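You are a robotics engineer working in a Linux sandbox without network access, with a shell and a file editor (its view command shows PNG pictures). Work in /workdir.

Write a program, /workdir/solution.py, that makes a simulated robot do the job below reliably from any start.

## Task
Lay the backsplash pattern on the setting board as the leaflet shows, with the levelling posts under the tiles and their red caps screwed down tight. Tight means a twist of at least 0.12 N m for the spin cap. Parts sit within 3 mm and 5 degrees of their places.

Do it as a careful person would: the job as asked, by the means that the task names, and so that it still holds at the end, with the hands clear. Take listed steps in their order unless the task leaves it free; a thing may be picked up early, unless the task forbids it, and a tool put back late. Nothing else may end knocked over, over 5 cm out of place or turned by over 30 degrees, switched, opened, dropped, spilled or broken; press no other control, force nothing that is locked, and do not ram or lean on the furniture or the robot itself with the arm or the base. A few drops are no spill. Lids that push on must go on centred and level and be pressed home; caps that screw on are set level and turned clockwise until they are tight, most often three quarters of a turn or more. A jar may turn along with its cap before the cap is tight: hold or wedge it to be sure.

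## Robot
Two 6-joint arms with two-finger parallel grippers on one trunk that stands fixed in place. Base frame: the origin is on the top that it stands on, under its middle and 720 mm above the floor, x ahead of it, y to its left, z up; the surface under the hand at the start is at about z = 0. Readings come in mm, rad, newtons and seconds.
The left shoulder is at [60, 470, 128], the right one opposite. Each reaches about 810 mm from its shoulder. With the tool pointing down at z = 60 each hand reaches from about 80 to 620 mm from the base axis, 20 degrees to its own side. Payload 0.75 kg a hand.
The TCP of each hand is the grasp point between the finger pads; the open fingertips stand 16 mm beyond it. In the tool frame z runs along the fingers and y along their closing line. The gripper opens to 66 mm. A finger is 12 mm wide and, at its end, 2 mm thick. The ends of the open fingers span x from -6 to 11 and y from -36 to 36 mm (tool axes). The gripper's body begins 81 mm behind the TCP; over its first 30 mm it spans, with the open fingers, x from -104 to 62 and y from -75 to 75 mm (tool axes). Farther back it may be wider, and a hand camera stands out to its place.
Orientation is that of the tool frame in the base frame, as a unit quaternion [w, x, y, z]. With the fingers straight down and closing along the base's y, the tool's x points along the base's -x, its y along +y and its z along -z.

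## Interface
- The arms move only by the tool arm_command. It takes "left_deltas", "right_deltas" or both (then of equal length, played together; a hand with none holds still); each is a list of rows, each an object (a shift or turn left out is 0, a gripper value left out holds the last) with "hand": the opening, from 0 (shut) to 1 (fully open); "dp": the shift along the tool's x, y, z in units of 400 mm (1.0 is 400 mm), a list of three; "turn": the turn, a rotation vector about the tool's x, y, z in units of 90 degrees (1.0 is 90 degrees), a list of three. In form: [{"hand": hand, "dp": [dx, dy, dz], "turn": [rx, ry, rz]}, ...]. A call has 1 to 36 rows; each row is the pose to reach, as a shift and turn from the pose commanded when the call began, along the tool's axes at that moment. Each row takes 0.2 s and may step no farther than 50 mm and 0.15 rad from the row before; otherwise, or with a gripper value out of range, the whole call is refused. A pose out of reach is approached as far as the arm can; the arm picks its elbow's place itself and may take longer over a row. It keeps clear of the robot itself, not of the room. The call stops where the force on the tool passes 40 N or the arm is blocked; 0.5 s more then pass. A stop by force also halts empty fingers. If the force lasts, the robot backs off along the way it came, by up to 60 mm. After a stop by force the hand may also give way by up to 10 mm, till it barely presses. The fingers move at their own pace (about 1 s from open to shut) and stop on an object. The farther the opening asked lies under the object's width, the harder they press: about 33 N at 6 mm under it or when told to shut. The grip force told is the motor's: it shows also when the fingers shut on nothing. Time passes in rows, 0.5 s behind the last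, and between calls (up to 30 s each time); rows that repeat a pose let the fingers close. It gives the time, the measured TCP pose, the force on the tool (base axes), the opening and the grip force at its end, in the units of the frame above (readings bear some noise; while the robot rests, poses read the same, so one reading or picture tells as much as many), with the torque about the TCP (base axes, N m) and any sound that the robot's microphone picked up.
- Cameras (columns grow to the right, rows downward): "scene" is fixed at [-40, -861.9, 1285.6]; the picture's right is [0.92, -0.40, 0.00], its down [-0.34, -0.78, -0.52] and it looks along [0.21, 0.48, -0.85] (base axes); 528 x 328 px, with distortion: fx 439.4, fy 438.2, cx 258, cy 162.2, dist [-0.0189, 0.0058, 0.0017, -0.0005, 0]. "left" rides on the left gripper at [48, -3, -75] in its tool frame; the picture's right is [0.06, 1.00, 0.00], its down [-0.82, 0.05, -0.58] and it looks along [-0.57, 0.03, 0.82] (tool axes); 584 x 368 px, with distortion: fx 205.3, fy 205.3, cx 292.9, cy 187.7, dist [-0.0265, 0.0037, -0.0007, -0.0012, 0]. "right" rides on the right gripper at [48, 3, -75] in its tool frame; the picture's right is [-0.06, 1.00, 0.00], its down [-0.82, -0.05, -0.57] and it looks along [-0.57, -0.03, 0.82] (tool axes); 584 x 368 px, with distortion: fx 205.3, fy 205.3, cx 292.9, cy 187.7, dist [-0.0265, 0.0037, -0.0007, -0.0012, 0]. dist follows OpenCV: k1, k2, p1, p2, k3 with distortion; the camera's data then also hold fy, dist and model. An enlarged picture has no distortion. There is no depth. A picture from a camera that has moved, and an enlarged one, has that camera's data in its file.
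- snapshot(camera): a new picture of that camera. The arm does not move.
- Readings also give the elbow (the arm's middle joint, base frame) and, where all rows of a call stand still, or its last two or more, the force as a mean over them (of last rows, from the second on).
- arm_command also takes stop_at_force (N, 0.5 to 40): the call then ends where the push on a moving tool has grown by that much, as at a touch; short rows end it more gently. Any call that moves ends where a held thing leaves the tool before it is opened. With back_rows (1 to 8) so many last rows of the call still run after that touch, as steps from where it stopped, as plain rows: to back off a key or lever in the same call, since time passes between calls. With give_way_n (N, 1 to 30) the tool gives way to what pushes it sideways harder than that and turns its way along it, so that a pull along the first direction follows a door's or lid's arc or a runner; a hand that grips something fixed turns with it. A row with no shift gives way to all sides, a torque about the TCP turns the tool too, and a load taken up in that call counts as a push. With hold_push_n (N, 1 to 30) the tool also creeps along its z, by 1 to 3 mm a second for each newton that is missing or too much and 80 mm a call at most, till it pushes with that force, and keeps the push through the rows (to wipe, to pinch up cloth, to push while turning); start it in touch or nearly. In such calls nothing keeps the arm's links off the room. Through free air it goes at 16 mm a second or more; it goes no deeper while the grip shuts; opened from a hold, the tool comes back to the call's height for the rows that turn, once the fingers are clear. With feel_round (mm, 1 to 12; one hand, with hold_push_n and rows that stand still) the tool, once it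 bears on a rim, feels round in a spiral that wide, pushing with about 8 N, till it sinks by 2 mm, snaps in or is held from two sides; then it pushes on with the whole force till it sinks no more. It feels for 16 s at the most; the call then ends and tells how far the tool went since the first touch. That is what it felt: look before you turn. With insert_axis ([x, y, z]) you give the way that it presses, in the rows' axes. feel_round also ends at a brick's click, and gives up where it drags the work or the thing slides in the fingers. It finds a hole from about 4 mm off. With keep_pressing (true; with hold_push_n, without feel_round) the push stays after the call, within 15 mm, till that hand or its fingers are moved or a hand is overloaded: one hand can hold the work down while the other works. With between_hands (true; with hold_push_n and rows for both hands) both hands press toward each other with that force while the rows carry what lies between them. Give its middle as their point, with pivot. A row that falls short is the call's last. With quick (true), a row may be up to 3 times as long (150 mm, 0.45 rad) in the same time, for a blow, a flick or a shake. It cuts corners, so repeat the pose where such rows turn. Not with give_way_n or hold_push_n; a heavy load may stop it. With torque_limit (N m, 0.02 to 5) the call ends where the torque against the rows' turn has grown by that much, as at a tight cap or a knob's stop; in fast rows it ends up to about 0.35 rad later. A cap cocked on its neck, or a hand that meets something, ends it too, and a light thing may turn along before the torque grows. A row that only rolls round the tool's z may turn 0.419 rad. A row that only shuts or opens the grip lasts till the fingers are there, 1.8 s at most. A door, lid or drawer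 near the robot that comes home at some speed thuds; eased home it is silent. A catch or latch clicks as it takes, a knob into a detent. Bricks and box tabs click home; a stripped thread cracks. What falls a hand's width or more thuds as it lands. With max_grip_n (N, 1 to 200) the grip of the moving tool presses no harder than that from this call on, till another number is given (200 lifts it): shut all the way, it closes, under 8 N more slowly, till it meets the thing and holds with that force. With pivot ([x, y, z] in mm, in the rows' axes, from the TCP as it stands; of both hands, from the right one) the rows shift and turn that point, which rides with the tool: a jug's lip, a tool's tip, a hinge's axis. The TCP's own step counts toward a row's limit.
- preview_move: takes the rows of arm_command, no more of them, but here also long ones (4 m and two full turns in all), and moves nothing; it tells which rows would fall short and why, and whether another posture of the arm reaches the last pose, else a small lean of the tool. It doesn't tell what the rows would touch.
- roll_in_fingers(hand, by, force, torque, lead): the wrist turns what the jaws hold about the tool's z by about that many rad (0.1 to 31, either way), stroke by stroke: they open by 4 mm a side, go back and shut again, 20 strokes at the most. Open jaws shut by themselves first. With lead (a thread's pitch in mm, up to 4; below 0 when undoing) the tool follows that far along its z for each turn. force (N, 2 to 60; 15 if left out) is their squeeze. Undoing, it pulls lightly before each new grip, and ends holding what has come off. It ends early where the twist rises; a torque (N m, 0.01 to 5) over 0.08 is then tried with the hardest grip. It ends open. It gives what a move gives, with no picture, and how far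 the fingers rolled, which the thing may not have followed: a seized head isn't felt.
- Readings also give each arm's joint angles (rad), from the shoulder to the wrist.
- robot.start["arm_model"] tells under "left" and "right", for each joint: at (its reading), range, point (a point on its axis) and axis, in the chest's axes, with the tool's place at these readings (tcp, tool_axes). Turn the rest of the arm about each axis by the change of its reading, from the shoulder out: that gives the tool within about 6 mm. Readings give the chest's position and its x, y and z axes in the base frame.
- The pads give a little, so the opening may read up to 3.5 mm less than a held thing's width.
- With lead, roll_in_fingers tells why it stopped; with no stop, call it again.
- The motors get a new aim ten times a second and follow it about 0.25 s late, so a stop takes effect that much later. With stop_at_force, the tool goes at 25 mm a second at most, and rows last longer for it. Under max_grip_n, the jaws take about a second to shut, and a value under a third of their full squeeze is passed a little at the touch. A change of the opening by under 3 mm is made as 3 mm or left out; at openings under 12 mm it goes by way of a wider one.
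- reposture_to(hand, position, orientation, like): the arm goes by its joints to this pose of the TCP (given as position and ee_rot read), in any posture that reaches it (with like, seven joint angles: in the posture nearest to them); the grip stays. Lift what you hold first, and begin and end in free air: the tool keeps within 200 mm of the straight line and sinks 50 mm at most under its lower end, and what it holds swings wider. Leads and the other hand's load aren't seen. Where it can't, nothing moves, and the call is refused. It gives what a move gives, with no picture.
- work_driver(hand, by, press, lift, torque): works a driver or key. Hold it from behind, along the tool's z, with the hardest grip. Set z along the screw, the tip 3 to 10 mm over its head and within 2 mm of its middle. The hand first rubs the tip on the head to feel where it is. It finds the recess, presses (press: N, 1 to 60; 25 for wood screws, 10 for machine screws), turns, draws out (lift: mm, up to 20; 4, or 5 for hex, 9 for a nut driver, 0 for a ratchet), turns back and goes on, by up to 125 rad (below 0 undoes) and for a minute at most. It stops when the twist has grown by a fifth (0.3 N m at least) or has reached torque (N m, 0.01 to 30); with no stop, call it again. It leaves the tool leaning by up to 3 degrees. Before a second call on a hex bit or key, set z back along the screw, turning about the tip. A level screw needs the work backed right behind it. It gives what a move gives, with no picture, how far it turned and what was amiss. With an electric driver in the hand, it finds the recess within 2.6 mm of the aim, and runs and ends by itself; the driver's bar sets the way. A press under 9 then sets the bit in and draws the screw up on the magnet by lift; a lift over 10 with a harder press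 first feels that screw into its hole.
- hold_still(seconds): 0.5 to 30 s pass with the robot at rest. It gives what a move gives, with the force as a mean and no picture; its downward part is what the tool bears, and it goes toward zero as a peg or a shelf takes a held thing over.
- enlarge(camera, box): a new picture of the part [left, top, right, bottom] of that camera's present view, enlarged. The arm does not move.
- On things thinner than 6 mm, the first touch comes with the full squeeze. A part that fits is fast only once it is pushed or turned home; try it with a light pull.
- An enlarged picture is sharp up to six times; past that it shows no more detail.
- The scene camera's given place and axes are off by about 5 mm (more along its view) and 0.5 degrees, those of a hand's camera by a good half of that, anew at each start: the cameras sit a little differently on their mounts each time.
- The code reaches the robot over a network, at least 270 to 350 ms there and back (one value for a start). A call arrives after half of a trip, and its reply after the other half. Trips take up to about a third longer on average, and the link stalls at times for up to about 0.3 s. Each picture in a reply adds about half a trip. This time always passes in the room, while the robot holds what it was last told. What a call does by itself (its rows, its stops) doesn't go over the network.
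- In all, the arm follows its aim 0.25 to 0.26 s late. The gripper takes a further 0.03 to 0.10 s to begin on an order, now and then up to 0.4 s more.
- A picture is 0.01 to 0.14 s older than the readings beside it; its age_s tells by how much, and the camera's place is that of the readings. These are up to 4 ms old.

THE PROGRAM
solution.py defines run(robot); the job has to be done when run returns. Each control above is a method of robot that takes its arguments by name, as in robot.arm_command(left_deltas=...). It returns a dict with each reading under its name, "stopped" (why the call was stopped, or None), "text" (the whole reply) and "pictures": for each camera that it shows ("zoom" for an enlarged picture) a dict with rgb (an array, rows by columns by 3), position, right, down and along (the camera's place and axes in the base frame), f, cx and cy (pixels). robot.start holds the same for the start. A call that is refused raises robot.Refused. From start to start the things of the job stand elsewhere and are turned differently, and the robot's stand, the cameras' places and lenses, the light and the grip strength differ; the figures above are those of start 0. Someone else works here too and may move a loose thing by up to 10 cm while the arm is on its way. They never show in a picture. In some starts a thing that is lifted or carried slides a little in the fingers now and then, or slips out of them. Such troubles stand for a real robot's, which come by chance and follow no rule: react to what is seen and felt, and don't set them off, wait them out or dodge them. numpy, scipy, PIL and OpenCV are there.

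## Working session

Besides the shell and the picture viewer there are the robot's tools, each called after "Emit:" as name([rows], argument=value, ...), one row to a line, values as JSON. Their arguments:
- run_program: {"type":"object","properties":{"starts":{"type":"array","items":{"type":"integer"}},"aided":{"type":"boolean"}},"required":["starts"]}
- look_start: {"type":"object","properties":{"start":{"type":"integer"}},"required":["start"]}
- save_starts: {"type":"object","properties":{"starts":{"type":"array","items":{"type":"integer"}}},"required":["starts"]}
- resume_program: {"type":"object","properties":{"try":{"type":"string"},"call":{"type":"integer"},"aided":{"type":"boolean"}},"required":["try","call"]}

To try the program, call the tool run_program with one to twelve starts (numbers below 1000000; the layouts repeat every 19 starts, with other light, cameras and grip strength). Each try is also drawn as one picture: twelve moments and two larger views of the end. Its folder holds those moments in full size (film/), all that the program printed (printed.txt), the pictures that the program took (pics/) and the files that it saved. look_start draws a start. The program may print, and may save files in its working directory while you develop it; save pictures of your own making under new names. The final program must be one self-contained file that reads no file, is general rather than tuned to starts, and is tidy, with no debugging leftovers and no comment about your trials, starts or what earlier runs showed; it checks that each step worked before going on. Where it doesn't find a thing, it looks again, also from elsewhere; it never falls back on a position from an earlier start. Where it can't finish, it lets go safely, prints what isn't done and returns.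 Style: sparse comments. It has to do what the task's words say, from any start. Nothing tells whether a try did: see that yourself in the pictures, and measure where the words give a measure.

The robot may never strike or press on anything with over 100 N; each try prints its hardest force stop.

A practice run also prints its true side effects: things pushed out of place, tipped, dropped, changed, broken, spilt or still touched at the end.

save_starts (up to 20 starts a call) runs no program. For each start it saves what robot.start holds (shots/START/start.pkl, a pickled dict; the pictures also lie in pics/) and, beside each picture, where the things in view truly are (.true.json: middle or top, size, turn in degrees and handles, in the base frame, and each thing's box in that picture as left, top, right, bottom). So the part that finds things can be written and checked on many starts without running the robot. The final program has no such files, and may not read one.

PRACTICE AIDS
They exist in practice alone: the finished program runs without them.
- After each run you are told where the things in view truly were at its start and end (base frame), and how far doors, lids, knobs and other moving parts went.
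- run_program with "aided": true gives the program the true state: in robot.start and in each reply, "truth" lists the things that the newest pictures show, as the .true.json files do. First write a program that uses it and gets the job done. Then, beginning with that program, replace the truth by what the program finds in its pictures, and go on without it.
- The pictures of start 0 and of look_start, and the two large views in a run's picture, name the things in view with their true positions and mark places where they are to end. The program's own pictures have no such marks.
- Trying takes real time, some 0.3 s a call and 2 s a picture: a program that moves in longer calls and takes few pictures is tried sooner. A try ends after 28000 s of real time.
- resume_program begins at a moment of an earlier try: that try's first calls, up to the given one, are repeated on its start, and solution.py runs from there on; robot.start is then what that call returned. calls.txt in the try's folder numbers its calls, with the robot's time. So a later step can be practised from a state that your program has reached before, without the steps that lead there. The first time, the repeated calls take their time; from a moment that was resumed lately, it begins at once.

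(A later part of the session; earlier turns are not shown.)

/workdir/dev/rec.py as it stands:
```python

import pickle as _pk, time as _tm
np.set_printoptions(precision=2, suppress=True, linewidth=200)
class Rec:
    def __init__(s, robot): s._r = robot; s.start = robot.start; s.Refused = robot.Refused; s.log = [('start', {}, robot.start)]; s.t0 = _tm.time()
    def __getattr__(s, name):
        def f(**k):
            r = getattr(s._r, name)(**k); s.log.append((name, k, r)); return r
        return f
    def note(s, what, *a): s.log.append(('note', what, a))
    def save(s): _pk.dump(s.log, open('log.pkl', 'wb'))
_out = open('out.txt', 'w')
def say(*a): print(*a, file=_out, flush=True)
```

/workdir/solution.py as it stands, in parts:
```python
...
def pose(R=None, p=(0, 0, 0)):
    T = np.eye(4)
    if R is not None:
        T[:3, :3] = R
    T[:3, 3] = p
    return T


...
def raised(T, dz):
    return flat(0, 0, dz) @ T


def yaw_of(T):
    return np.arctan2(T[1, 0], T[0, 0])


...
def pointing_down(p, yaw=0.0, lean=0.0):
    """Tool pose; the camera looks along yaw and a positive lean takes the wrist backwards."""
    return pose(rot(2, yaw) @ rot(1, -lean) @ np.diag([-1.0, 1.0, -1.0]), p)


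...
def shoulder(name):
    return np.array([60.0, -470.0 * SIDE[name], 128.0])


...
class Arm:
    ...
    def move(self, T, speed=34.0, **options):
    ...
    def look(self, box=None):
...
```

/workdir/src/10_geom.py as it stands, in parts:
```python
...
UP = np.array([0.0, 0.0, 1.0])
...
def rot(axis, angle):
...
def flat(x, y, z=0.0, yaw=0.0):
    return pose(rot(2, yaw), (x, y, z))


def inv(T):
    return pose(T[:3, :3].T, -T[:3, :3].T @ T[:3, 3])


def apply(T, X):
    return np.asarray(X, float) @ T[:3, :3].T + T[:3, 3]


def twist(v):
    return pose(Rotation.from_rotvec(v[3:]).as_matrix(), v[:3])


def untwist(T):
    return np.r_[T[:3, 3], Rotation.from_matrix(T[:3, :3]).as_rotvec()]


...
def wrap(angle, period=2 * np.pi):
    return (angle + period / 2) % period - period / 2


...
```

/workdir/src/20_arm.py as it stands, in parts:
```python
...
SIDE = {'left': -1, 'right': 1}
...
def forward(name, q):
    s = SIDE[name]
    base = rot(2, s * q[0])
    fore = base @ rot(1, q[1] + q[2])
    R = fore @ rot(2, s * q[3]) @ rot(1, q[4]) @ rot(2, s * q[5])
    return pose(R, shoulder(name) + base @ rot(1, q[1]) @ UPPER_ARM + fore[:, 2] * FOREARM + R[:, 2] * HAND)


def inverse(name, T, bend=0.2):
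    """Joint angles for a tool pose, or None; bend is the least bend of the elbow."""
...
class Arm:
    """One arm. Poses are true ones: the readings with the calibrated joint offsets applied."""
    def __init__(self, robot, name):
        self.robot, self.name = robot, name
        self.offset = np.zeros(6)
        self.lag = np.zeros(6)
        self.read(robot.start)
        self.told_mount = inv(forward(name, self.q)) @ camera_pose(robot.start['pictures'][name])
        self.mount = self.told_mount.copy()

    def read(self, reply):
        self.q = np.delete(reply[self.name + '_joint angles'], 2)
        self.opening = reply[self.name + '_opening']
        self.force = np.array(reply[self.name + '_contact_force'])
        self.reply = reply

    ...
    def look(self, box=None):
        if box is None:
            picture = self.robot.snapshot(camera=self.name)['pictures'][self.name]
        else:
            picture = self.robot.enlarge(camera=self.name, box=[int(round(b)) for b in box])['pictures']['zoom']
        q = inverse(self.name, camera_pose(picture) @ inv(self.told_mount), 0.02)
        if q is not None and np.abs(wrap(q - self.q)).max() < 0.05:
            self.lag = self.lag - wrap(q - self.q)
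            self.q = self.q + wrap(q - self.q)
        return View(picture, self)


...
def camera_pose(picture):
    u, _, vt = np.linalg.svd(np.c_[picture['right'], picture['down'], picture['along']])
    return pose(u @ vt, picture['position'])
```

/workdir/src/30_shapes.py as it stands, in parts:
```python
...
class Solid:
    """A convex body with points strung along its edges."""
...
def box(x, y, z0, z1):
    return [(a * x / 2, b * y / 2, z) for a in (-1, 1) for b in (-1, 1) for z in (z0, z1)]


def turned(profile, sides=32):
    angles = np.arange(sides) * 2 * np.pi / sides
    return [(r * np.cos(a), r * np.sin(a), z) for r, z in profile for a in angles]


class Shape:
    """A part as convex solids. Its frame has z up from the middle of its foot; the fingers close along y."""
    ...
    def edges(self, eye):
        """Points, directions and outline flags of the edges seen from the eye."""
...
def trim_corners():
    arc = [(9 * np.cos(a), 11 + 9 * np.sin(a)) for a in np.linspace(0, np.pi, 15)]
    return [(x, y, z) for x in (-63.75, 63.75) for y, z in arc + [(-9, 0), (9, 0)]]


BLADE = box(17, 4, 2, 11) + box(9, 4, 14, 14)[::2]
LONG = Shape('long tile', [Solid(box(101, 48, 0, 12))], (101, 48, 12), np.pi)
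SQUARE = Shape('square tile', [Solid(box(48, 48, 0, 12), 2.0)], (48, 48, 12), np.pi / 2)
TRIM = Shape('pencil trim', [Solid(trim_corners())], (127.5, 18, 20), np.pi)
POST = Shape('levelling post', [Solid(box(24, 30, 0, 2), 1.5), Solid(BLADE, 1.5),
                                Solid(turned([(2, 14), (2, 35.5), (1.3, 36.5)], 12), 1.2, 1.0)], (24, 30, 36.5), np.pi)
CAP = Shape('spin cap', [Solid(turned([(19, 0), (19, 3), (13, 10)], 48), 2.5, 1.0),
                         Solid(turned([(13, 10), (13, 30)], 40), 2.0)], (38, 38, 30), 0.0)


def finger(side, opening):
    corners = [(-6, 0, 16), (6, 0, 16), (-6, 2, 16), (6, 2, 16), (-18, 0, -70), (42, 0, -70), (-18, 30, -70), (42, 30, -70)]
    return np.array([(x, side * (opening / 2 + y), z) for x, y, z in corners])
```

View /tmp/m.png

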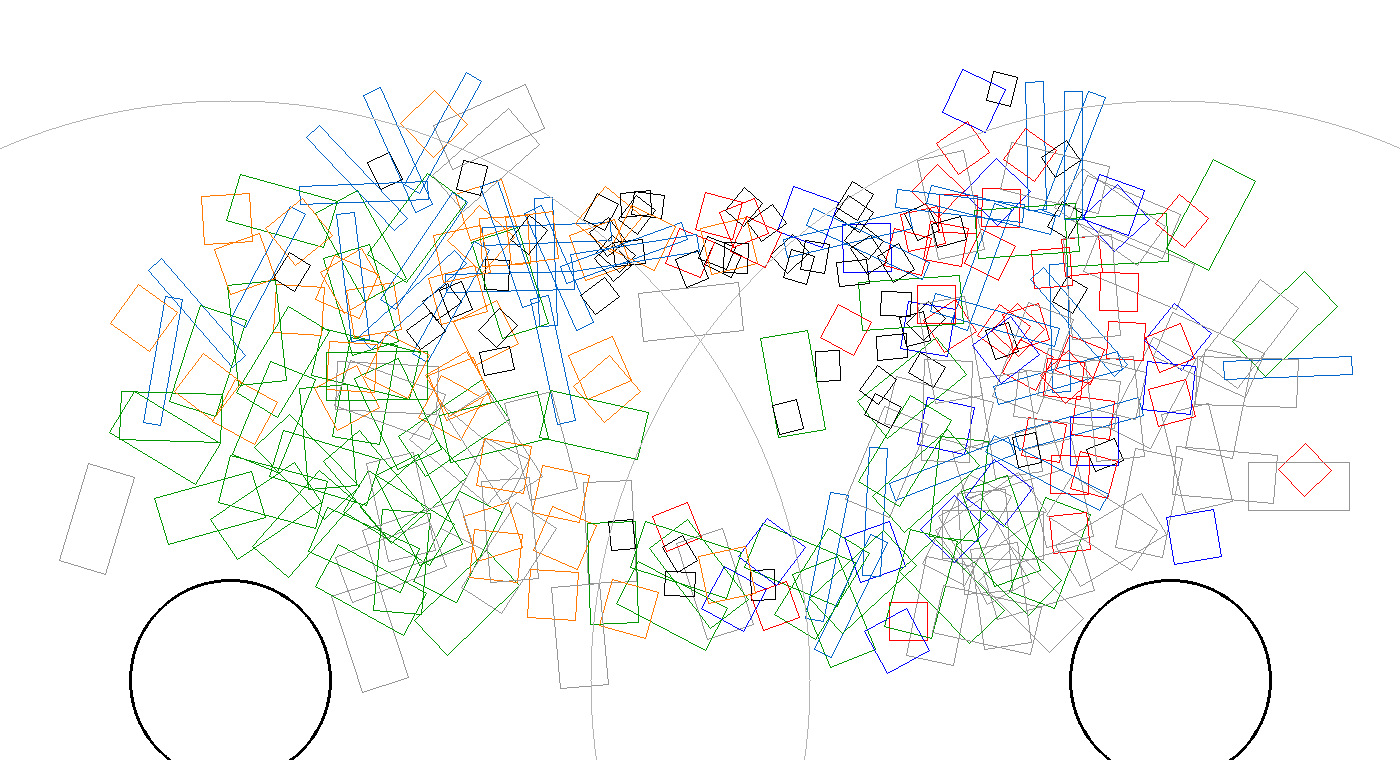

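```bash
cd /workdir && cat > src/40_view.py <<'E'

# ---------------------------------------------------------------- pictures

class View:
    """A picture of a hand camera with the arm's joint angles at that moment."""

    def __init__(self, picture, arm):
        self.arm, self.q, self.opening = arm, arm.q.copy(), arm.opening
        self.rgb = np.asarray(picture['rgb'])[..., :3]
        self.height, self.width = self.rgb.shape[:2]
        self.focal = np.array([picture['f'], picture.get('fy') or picture['f']])
        self.centre = np.array([picture['cx'], picture['cy']])
        self.dist = np.zeros(5) if picture.get('dist') is None else np.array(picture['dist'], float)
        r, g, b = np.moveaxis(np.log(self.rgb.astype(np.float32) + 20), -1, 0)
        self.colour = np.dstack([(r + g + b) / 3, r - g, b - g])
        self.warmth = r - b
        self.locate()

    def locate(self):
        self.tool = forward(self.arm.name, self.q + self.arm.offset)
        self.camera = self.tool @ self.arm.mount
        self.eye = self.camera[:3, 3]

    def project(self, X):
        """Pixels of points given in the camera's frame."""
        z = np.maximum(X[..., 2], 1e-3)
        x, y = X[..., 0] / z, X[..., 1] / z
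        k1, k2, p1, p2, k3 = self.dist
        r = np.minimum(x * x + y * y, 4.0)
        g = 1 + r * (k1 + r * (k2 + r * k3))
        bent = [x * g + 2 * p1 * x * y + p2 * (r + 2 * x * x), y * g + p1 * (r + 2 * y * y) + 2 * p2 * x * y]
        return np.stack(bent, -1) * self.focal + self.centre

    def pixels(self, X):
        return self.project(apply(inv(self.camera), X))

    def inside(self, uv, margin=0.0):
        return ((uv >= margin) & (uv <= (self.width - 1 - margin, self.height - 1 - margin))).all(-1)

    def clear(self, blockers=(), grow=1.0):
        """Mask of the pixels that neither the fingers nor the blockers (shape, pose) cover."""
        mask = np.ones((self.height, self.width), np.uint8)
        bodies = [apply(self.tool, finger(side, self.opening, grow)) for side in (-1, 1)]
        for shape, T in blockers:
            for solid in shape.solids:
                middle = solid.corners.mean(0)
                bodies.append(apply(T, solid.corners + grow * np.sign((solid.corners - middle).round(2))))
        for corners in bodies:
            local = apply(inv(self.camera), corners)
            local = local[local[:, 2] > 4]
            if len(local) > 2:
                outline = cv2.convexHull(np.clip(self.project(local), -2e4, 2e4).astype(np.float32))
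                cv2.fillConvexPoly(mask, outline.round().astype(np.int32), 0)
        return mask


def sample(image, uv, nearest=False):
    grid = uv.reshape(-1, uv.shape[-2], 2).astype(np.float32)
    mode, border = (cv2.INTER_NEAREST, cv2.BORDER_CONSTANT) if nearest else (cv2.INTER_LINEAR, cv2.BORDER_REPLICATE)
    return cv2.remap(image, grid, None, mode, borderMode=border).reshape(uv.shape[:-1] + image.shape[2:])


def frame_at(view, X, ways):
    """Pixels of edge points with the edges' directions and normals in the picture."""
    uv = view.pixels(X)
    along = view.pixels(X + 0.1 * ways) - uv
    along /= np.linalg.norm(along, axis=1, keepdims=True) + 1e-12
    return uv, along, along[:, ::-1] * (-1, 1)


class Marks:
    """Points of a model, each with the places along its normal where the picture shows an edge."""

    def __init__(self, view, points, normals, places, weights, unit):
        self.view, self.points, self.normals = view, points, normals
        self.places, self.weights, self.unit = places, weights, unit

    def misses(self, T):
        """Distances to the edges in mm, for the model at T."""
        at = (self.view.pixels(apply(T, self.points)) * self.normals).sum(1)
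        return (at[:, None] - self.places) / self.unit[:, None]

    def slopes(self, T):
        here = self.misses(T)[:, 0]
        return np.stack([(self.misses(T @ twist(d))[:, 0] - here) / d.sum() for d in np.diag([0.01] * 3 + [1e-4] * 3)], 1)

    def matches(self, T, width):
        """The likeliest edge of each point: its distance and weight."""
        misses = self.misses(T)
        weights = self.weights / (1 + (misses / width) ** 2) ** 2
        rows, best = np.arange(len(misses)), weights.argmax(1)
        return misses[rows, best], weights[rows, best]


def adjust(marks, T, prior, spread, width, rounds=3, noise=0.6):
    """Moves the model onto its marks; spread tells how far it may lie from the prior in its own axes."""
    for _ in range(rounds):
        H = np.diag(1 / np.square(spread))
        g = H @ untwist(inv(prior) @ T)
        for m in marks:
            J = m.slopes(T)
            miss, weight = m.matches(T, width)
            H = H + J.T @ (J * weight[:, None]) / noise ** 2
            g = g + J.T @ (weight * miss) / noise ** 2
        T = T @ twist(-np.linalg.solve(H, g))
    return T


def spread(across, height, tilt, turn):
    return np.r_[across, across, height, np.radians([tilt, tilt, turn])]
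E
cat > src/45_board.py <<'E'

# ---------------------------------------------------------------- board

BED_HEIGHT = 21.0
BOARD_SIZE = np.array([216.0, 298.0])
ROW_RIBS = (-91, -38, 15, 68, 91)
CROSS_RIBS = ((-132.5, -79.5, 26.5, 132.5), (-132.5, -26.5, 79.5, 132.5), (-132.5, -26.5, 26.5, 132.5), (-132.5, 0, 132.5))
RIB_WIDTH, RIB_HEIGHT = 2.5, 3.5
RECESSES = ((-38, 53), (-38, -106), (15, -53))


def rib_points(step=4.0):
    points, ways = [], []
    for i, x in enumerate(ROW_RIBS):
        joints = np.concatenate(CROSS_RIBS[max(i - 1, 0):i + 1])
        for y in np.arange(-128, 128.1, step):
            if np.abs(joints - y).min() > 5 and not any(x == a and abs(y - b) < 18 for a, b in RECESSES):
                points.append((x, y, RIB_HEIGHT / 2))
                ways.append((0, 1, 0))
    for i, ribs in enumerate(CROSS_RIBS):
        for y in ribs:
            for x in np.arange(ROW_RIBS[i] + 7, ROW_RIBS[i + 1] - 6, step):
                points.append((x, y, RIB_HEIGHT / 2))
                ways.append((1, 0, 0))
    return np.array(points, float), np.array(ways, float)


RIBS, RIB_WAYS = rib_points()


def seek_board(view, cell=2.5):
    """Rough pose of the board and a score, by matching the ribs' pattern in a top view."""
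    xs, ys = np.arange(0, 700, cell), np.arange(-500, 500, cell)
    X = np.dstack(np.meshgrid(xs, ys, [BED_HEIGHT], indexing='ij'))
    uv = view.pixels(X)
    seen = view.inside(uv) & (apply(inv(view.camera), X)[..., 2] > 10)
    top = sample(cv2.GaussianBlur(view.warmth, (0, 0), 0.7), uv)
    top = np.clip(cv2.morphologyEx(top, cv2.MORPH_TOPHAT, np.ones((5, 5), np.uint8)) - 0.08, 0, 0.25) * seen
    top = cv2.GaussianBlur(top.astype(np.float32), (0, 0), 1.3)
    found = []
    for yaw in np.radians(np.arange(-24, 25, 2.0)):
        for scale in (0.94, 1.0, 1.06):
            pattern = np.zeros((141, 141), np.float32)
            cells = np.round(RIBS @ rot(2, yaw).T * scale / cell).astype(int) + 70
            np.add.at(pattern, (cells[:, 0], cells[:, 1]), 1)
            pattern = cv2.GaussianBlur(pattern, (0, 0), 1) - cv2.GaussianBlur(pattern, (0, 0), 5)
            match = cv2.filter2D(top, -1, pattern, borderType=cv2.BORDER_CONSTANT)
            i, j = np.unravel_index(match.argmax(), match.shape)
            found.append((match[i, j], xs[i], ys[j], yaw))
    score, x, y, yaw = max(found)
    return flat(x, y, BED_HEIGHT, yaw), score


def rib_marks(view, T, reach, clear):
    """Finds the orange ribs within about reach mm of where the board at T would show them."""
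    X = apply(T, RIBS)
    uv, along, normal = frame_at(view, X, RIB_WAYS @ T[:3, :3].T)
    foot = np.cross(RIB_WAYS, UP) * RIB_WIDTH
    flanks = np.stack([((view.pixels(apply(T, RIBS + d)) - uv) * normal).sum(1)
                       for d in (foot - UP * RIB_HEIGHT / 2, -foot - UP * RIB_HEIGHT / 2, UP * RIB_HEIGHT / 2)], 1)
    step = np.maximum(np.ptp(flanks, axis=1) / 2, 1.5) / 4
    middle = (flanks.max(1) + flanks.min(1)) / 2
    shown = np.all([sample(clear, uv + normal * (middle + d * step)[:, None], True) > 0 for d in (-5, 0, 5)], axis=0)
    keep = np.nonzero(shown & (apply(inv(view.camera), X)[:, 2] > 20))[0]
    if len(keep) < 5:
        return None
    uv, along, normal, step, middle = uv[keep], along[keep], normal[keep], step[keep], middle[keep]
    count = int(reach * 2) + 12
    k = np.arange(-count, count + 1)
    line = uv[:, None] + normal[:, None] * (middle[:, None] + k * step[:, None])[..., None]
    profile = np.mean([sample(view.warmth, line + (along * d * step[:, None])[:, None]) for d in (-3, -1.5, 0, 1.5, 3)], axis=0)
    smooth = ndimage.uniform_filter1d(profile, 3, axis=1)
    ground = np.maximum(np.roll(smooth, 9, 1), np.roll(smooth, -9, 1))
    within = view.inside(line)
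    ridge = (ndimage.uniform_filter1d(smooth, 7, axis=1) - ground) * np.roll(within, 10, 1) * np.roll(within, -10, 1)
    ridge[:, :11] = ridge[:, -11:] = 0
    rows, best = np.arange(len(keep)), (ridge * (1 - 0.3 * (k / count) ** 2)).argmax(1)
    strength, near = ridge[rows, best], np.arange(-8, 9)
    mass = profile[rows[:, None], np.clip(best[:, None] + near, 0, 2 * count)] - (ground[rows, best] + 0.3 * strength)[:, None]
    mass = np.clip(mass, 0, 0.4 * np.abs(strength)[:, None]) + 1e-9
    places = (uv * normal).sum(1) + (k[best] + mass @ near / mass.sum(1)) * step
    good = strength > max(0.08, 0.3 * np.percentile(strength, 80))
    if good.sum() < 5:
        return None
    return Marks(view, RIBS[keep][good], normal[good], places[good, None], np.ones((good.sum(), 1)), 1.8 * step[good])


def fit_board(view, prior, limits, reaches=(4, 3, 2), blockers=()):
    """Pose of the board in one view and the count of rib points that agree with it."""
    clear, T, marks = view.clear(blockers), prior, None
    for reach in reaches:
        marks = rib_marks(view, T, reach, clear)
        if marks is None:
            return prior, 0
        T = adjust([marks], T, prior, limits, max(0.35, reach / 4), 4)
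    return T, int((np.abs(marks.misses(T)) < 0.6).sum())
E
python3 - <<'E'
import re
s=open('/workdir/src/30_shapes.py').read()
i=s.index("BLADE = box")
s=s[:i]+'''LONG = Shape('long tile', [Solid(box(101, 48, 0, 12))], (101, 48, 12), np.pi)
SQUARE = Shape('square tile', [Solid(box(48, 48, 0, 12), 2.0)], (48, 48, 12), np.pi / 2)
TRIM = Shape('pencil trim', [Solid(trim_corners())], (127.5, 18, 20), np.pi)
POST = Shape('levelling post', [Solid(box(24, 30, 0, 2.1), 1.5), Solid(box(16.3, 3.7, 2.1, 10.7) + box(8, 2.1, 13.7, 13.7)[::2], 1.5),
                                Solid(turned([(2, 13.7), (2, 35.3), (1.3, 36.2)], 12), 1.2, 1.0)], (24, 30, 36.2), np.pi)
CAP = Shape('spin cap', [Solid(turned([(19, 0), (19, 2.7), (13.5, 10.9)], 48), 2.5, 1.0),
                         Solid(turned([(13.2, 10.9), (13.2, 30)], 40), 2.0)], (38, 38, 30), 0.0)


def finger(side, opening, grow=0.0):
    """Corners of a finger's hull in the tool frame."""
    sections = ((16 + grow, -6, 6, 0, 2), (-20, -12, 21.5, 0, 13), (-50, -17, 34.5, 0, 24))
    return np.array([(x, side * (opening / 2 + y), z) for z, x0, x1, y0, y1 in sections
                     for x in (x0 - grow, x1 + grow) for y in (y0 - grow, y1 + grow)])
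'''
open('/workdir/src/30_shapes.py','w').write(s)
E
cat > dev/lib.py <<'E'
import glob,pickle,sys,time,json,os
exec(''.join(open(f).read() for f in sorted(glob.glob('/workdir/src/*.py'))))
np.set_printoptions(precision=2,suppress=True,linewidth=220)
class FakeRobot:
    def __init__(s,start): s.start=start
def views_of(log):
    """rebuild the arms and the views of a log (uncalibrated)"""
    rb=FakeRobot(log[0][2]); arms={n:Arm(rb,n) for n in SIDE}; out=[]; truth={}
    for i,(name,k,r) in enumerate(log):
        if name=='note': out.append((i,k,r)); continue
        if 'left_joint angles' in r:
            for a in arms.values(): a.read(r)
        if name in('snapshot','enlarge') and k['camera'] in arms:
            a=arms[k['camera']]; p=r['pictures']['zoom' if name=='enlarge' else a.name]
            q=inverse(a.name,camera_pose(p)@inv(a.told_mount),0.02)
            if q is not None and np.abs(wrap(q-a.q)).max()<.05: a.q=a.q+wrap(q-a.q)
            v=View(p,a); v.index=i; v.zoom=name=='enlarge'; v.truth=r.get('truth'); out.append((i,'view',v))
    return arms,out
def draw(view,shape,T,img=None,k=2,col=None):
    if img is None: img=cv2.resize(view.rgb,None,fx=k,fy=k,interpolation=cv2.INTER_CUBIC)
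    P,D,o=shape.edges(apply(inv(T),view.eye))
    dots(img,view.pixels(apply(T,P[o])),k,col or (0,255,0)); dots(img,view.pixels(apply(T,P[~o])),k,col or (255,255,0))
    return img
def dots(img,uv,k=1,col=(0,255,0),r=12):
    for u in uv:
        if np.abs(u).max()<5000: cv2.circle(img,(int(round(((u[0]+.5)*k-.5)*16)),int(round(((u[1]+.5)*k-.5)*16))),r,col,-1,cv2.LINE_AA,4)
    return img
def sheet(ims,cols=3,flip=True,out='/tmp/m.png',labels=None):
    H=max(i.shape[0] for i in ims);W=max(i.shape[1] for i in ims); o=np.zeros((H*((len(ims)+cols-1)//cols),W*cols,3),np.uint8)
    for n,i in enumerate(ims):
        if i.ndim==2: i=np.dstack([i]*3)
        o[n//cols*H:n//cols*H+i.shape[0],n%cols*W:n%cols*W+i.shape[1]]=i[::-1,::-1] if flip else i
        if labels: cv2.putText(o,str(labels[n]),(n%cols*W+3,n//cols*H+14),0,0.45,(255,255,0),1,cv2.LINE_AA)
    cv2.imwrite(out,o[...,::-1])
E
cat > /tmp/t1.py <<'E'
exec(open('/workdir/dev/lib.py').read())
ims=[]
for s in (0,2,6):
    st=pickle.load(open(f'/workdir/shots/{s}/start.pkl','rb'))
    for n in SIDE:
        a=Arm(FakeRobot(st),n); v=View(st['pictures'][n],a)
        t=time.time(); B,sc=seek_board(v); t1=time.time()
        B2,c=fit_board(v,B,spread(50,50,10,10),(14,10,6,4,3,2)); print(s,n,round(sc,1),c,untwist(B2),t1-t,time.time()-t1)
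        im=v.rgb.copy(); m=v.clear(); im[cv2.morphologyEx(m,cv2.MORPH_GRADIENT,np.ones((2,2)))>0]=(255,0,255)
        ims.append(dots(im,v.pixels(apply(B2,RIBS)),r=8))
sheet(ims,3)
E
python3 /tmp/t1.py
```

```text
0 left 20.4 237 [ 322.36 -107.43   35.12   -0.03    0.03   -0.02] 0.43982863426208496 0.036884307861328125
0 right 20.5 286 [ 327.65 -102.37   24.22    0.      0.02   -0.02] 0.4214649200439453 0.049490928649902344
2 left 12.7 150 [335.62 -92.27  14.62   0.03  -0.01  -0.03] 0.3766465187072754 0.023792743682861328
2 right 16.4 277 [ 337.51 -108.76   30.03   -0.04   -0.01   -0.02] 0.3689854145050049 0.03900146484375
6 left 16.7 203 [343.   -20.2   33.01  -0.06  -0.02   0.01] 0.3926708698272705 0.031939029693603516
6 right 18.5 251 [333.53  -6.79  18.34  -0.01   0.04  -0.02] 0.38490819931030273 0.03638029098510742
```

View /tmp/m.png

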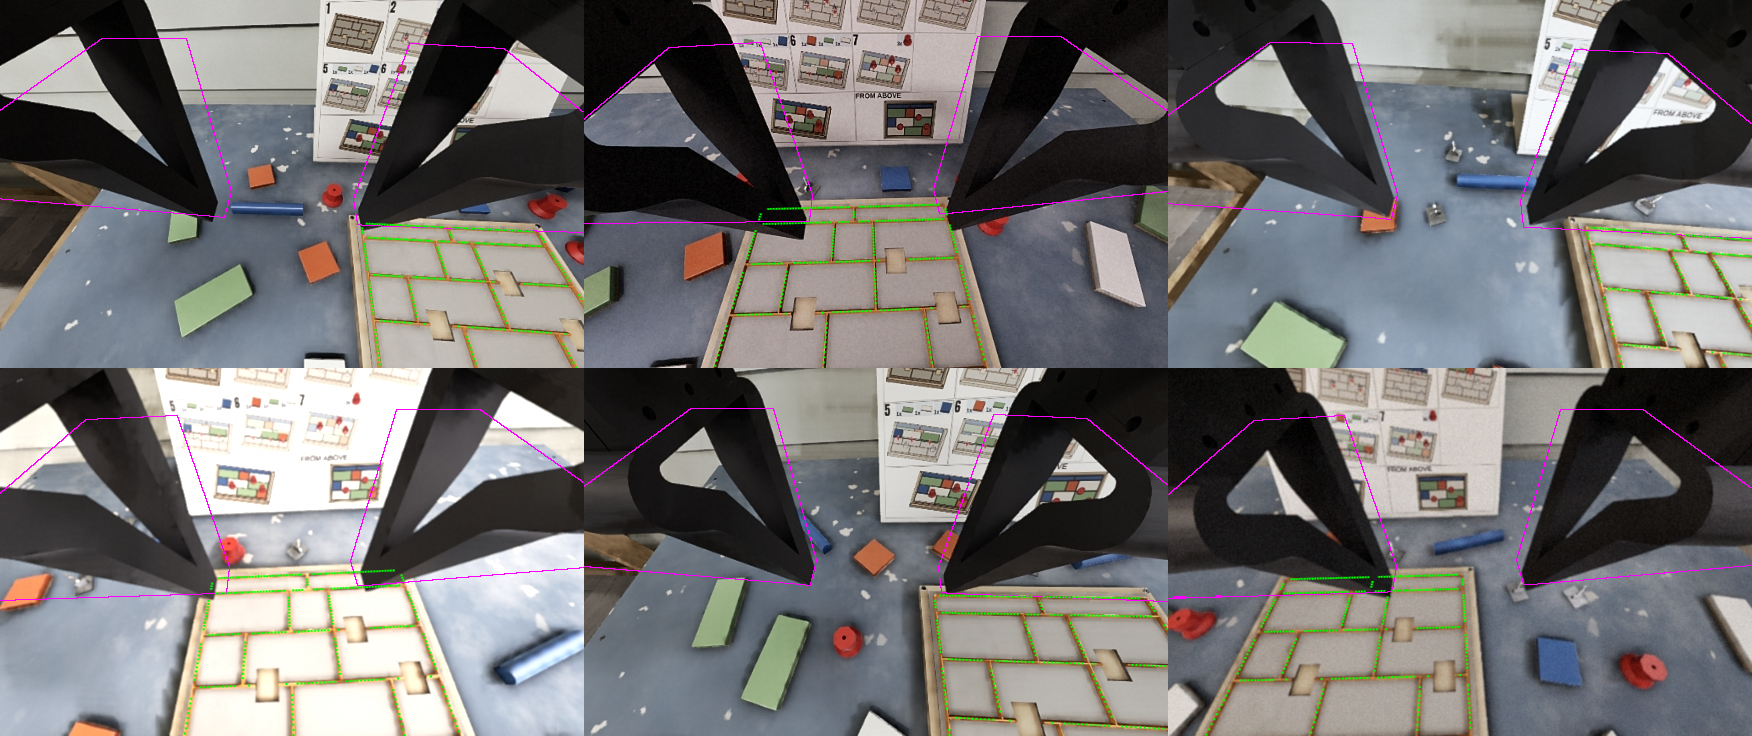

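```bash
cd /workdir && cat > src/50_calib.py <<'E'

# ---------------------------------------------------------------- calibration

# Shift from the board's middle, height, yaw and lean of the right hand; mirrored for the left.
CALIBRATION = ((-20, -40, 200, 0, 0), (-110, -70, 150, 0, 0.5), (-50, -70, 105, -0.4, -0.25), (-10, -20, 140, -1.5, 0),
               (0, -60, 110, 0.8, 0), (30, -50, 140, 2.5, 0.25), (-10, -150, 160, 1.4, 0.45), (10, -290, 210, 1.6, 0.55))
FINGERTIP_BOX = (180, 85, 410, 215)


def mirrored(arm, x, y, z, yaw=0.0, lean=0.0):
    """A pose given for the right hand, for either hand."""
    s = SIDE[arm.name]
    return pointing_down((x, s * y, z), s * yaw, lean)


def within_reach(arm, T):
    """The pose drawn toward the arm's shoulder as far as needed."""
    back = (shoulder(arm.name) - T[:3, 3]) * (1, 1, 0)
    for share in np.arange(0, 0.6, 0.02):
        nearer = flat(*(back * share)) @ T
        if arm.joints(nearer, 0.45) is not None:
            return nearer
    return None


def sight_board(view, guess=None):
    """Pose of the board in the camera's frame, or None."""
    if guess is None:
        guess, score = seek_board(view)
        if score < 6:
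            return None
    T, count = fit_board(view, guess, spread(50, 50, 10, 10), (14, 10, 6, 4, 3, 2))
    return inv(view.camera) @ T if count >= 70 else None


def calibrate(arms, sights, board):
    """Fits the joint offsets and camera mounts to sightings (view, board in camera); returns the board's pose."""
    scale = np.array([1, 1, 1, 0.01, 0.01, 0.01])
    slots = {arm.name: slice(4 + 12 * i, 16 + 12 * i) for i, arm in enumerate(arms)}
    loose = np.tile([5, 5, 5, 0.7, 0.7, 0.7, 4, 2, 2, 8, 8, 8], len(arms))

    def unpack(x):
        for arm in arms:
            arm.mount = arm.told_mount @ twist(x[slots[arm.name]][:6] * scale)
            arm.offset = x[slots[arm.name]][6:] * 0.01
        return board @ flat(x[0], x[1], x[2], x[3] * 0.01)

    def errors(x):
        B = unpack(x)
        rows = [untwist(inv(forward(v.arm.name, v.q + v.arm.offset) @ v.arm.mount) @ B @ inv(T)) * (1, 1, 1, 150, 150, 150)
                for v, T in sights]
        return np.concatenate(rows + [0.4 * x[4:] / loose, [(B[2, 3] - BED_HEIGHT) * 0.4]])

    fit = least_squares(errors, np.zeros(4 + len(loose)), loss='soft_l1', f_scale=0.5)
    return unpack(fit.x), fit.fun[:6 * len(sights)].reshape(-1, 6)
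E
cat > dev/p6.py <<'E'
def run(robot):
    robot=Rec(robot)
    arms=[Arm(robot,'right'),Arm(robot,'left')]; truth={}
    def tr(reply):
        for t in (reply.get('truth') or {}).get('things',[]) if isinstance(reply.get('truth'),dict) else (reply.get('truth') or []):
            truth[(t['name'],tuple(t['centre']))]=t
    try:
        tr(robot.start)
        found=[seek_board(View(robot.start['pictures'][a.name],a)) for a in arms]
        board=max(found,key=lambda f:f[1])[0]
        park=lambda a: a.move(mirrored(a,260,-560,240,0.3))
        park(arms[1]); sights=[]
        for a in arms:
            s=SIDE[a.name]
            for i,(dx,dy,z,yaw,lean) in enumerate(CALIBRATION):
                T=within_reach(a,mirrored(a,board[0,3]+dx,s*board[1,3]+dy,z,yaw,lean))
                if T is None: say('no pose',a.name,i); continue
                if not a.move(T): say('stopped',a.name,i,a.reply['text'][:200])
                robot.note('cal',a.name,i); v=a.look(); tr(robot.log[-1][2])
                P=sight_board(v,board)
                if P is None: P=sight_board(v)
                say(a.name,i,None if P is None else untwist(v.camera@P))
                if P is not None: sights.append((v,P))
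                if i in(0,4): robot.note('tips',a.name); a.look(FINGERTIP_BOX)
            for k,(x,y,z,yaw,lean) in enumerate([(330,-110,230,1.57,.3),(350,-130,230,1.57,0),(350,-250,240,1.57,0),(350,-370,240,1.57,0),(370,-490,240,1.57,0),(380,-610,240,1.57,0),
                       (440,-420,240,0,.25),(400,-230,240,0,.25),(300,-330,240,0,0),(190,-200,240,0,0)]):
                T=within_reach(a,mirrored(a,x,y,z,yaw,lean))
                if T is None: say('no survey pose',a.name,k); continue
                if not a.move(T): say('stopped',a.name,k,a.reply['text'][:200])
                robot.note('survey',a.name,k); a.look(); tr(robot.log[-1][2])
            park(a)
        board,err=calibrate(arms,sights,flat(board[0,3],board[1,3],BED_HEIGHT,yaw_of(board)))
        say('board',untwist(board),'rms',err.std(0)); say(err)
        for a in arms: say(a.name,np.degrees(a.offset),untwist(inv(a.told_mount)@a.mount))
        say(len(truth)); robot.note('truth',list(truth.values()))
        for a in arms:
            for t in truth.values():
                c=np.array(t['centre'],float)
                if (c[1]>0)!=(a.name=='left'): continue
                az=np.arctan2(*(c-shoulder(a.name))[1::-1]); y0=np.radians(t['yaw'])+(np.pi/2 if 'trim' in t['name'] and t['size'][1]>t['size'][0] else 0)
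                yaw=az+wrap(y0-az,np.pi/2 if ('post' in t['name'] or 'square' in t['name']) else np.pi)
                for lean in (0,.1,.2,.3,.4,None):
                    if lean is None: break
                    T=pointing_down((c[0],c[1],t['foot_top_z'][1]+60),yaw,lean)
                    if a.joints(T) is not None and a.joints(raised(T,30)) is not None and apply(T,[-104,0,-81])[0]<590: break
                if lean is None: say('skip',t['name'],c); continue
                a.move(raised(T,30)); a.move(T)
                v=View.__new__(View); v.__dict__.update(sights[0][0].__dict__); v.arm=a; v.q=a.q; v.locate()
                X=apply(flat(c[0],c[1],0,np.radians(t['yaw'])),box(t['size'][0]+20,t['size'][1]+20,0,t['size'][2]))
                uv=v.pixels(X); lo,hi=np.maximum(uv.min(0),0),np.minimum(uv.max(0),(583,367))
                robot.note('close',t); a.look([*lo,*hi]); a.move(raised(T,30))
            a.move(raised(within_reach(a,mirrored(a,300,-400,160)),0)); park(a)
    finally:
        robot.save(); print('real',round(_tm.time()-robot.t0))
E
cat > dev/mk.sh <<'E'
#!/bin/bash
# mk.sh probe.py : solution = src + rec + probe
cd /workdir; cat src/*.py dev/rec.py "$@" > solution.py; python3 -c "import ast;ast.parse(open('solution.py').read())"
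E
chmod +x dev/mk.sh; dev/mk.sh dev/p6.py
cat > /tmp/t2.py <<'E'
exec(open('/workdir/dev/lib.py').read())
st=pickle.load(open('/workdir/shots/0/start.pkl','rb'))
for by in (-110,0,115):
  for n in SIDE:
    a=Arm(FakeRobot(st),n); s=SIDE[n]; o=[]
    for dx,dy,z,yaw,lean in CALIBRATION:
        T0=mirrored(a,330+dx,s*by+dy,z,yaw,lean); T=within_reach(a,T0)
        o.append(None if T is None else round(np.linalg.norm(T[:3,3]-T0[:3,3])))
    print(by,n,o)
for p in [(330,-110,230,1.57,.3),(350,-130,230,1.57,0),(350,-250,240,1.57,0),(350,-370,240,1.57,0),(370,-490,240,1.57,0),(380,-610,240,1.57,0),(440,-420,240,0,.25),(400,-230,240,0,.25),(300,-330,240,0,0),(190,-200,240,0,0),(260,-560,240,.3,0)]:
    T=within_reach(a,mirrored(a,*p)); print(p,None if T is None else T[:3,3])
l=pickle.load(open('/workdir/runs/004_start6/log.pkl','rb')); print(type(l[0][2].get('truth')),str(l[0][2].get('truth'))[:300])
E
python3 /tmp/t2.py
```

```text
-110 left [71, 0, 0, 74, 35, 61, 0, 0]
-110 right [0, 0, 0, 0, 0, 0, 0, 0]
0 left [0, 0, 0, 0, 0, 0, 0, 0]
0 right [0, 0, 0, 0, 0, 0, 0, 0]
115 left [0, 0, 0, 0, 0, 0, 0, 0]
115 right [84, 0, 0, 75, 35, 61, 0, 0]
(330, -110, 230, 1.57, 0.3) [ 330. -110.  230.]
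(350, -130, 230, 1.57, 0) [ 350. -130.  230.]
(350, -250, 240, 1.57, 0) [ 350. -250.  240.]
(350, -370, 240, 1.57, 0) [ 350. -370.  240.]
(370, -490, 240, 1.57, 0) [ 370. -490.  240.]
(380, -610, 240, 1.57, 0) [ 380. -610.  240.]
(440, -420, 240, 0, 0.25) [ 440. -420.  240.]
(400, -230, 240, 0, 0.25) [ 400. -230.  240.]
(300, -330, 240, 0, 0) [ 300. -330.  240.]
(190, -200, 240, 0, 0) [ 190. -200.  240.]
(260, -560, 240, 0.3, 0) [ 260. -560.  240.]
<class 'list'> [{'name': 'white long tile', 'centre': [246.0, 215.0, 6.0], 'size': [101.0, 48.0, 12.0], 'yaw': 153.0, 'tilt': 0, 'foot_top_z': [0.0, 12.0]}, {'name': 'green long tile', 'centre': [500.0, -417.0, 6.0], 'size': [101.0, 48.0, 12.0], 'yaw': 93.0, 'tilt': 0, 'foot_top_z': [0.0, 12.0]}, {'name': 'orange 
```

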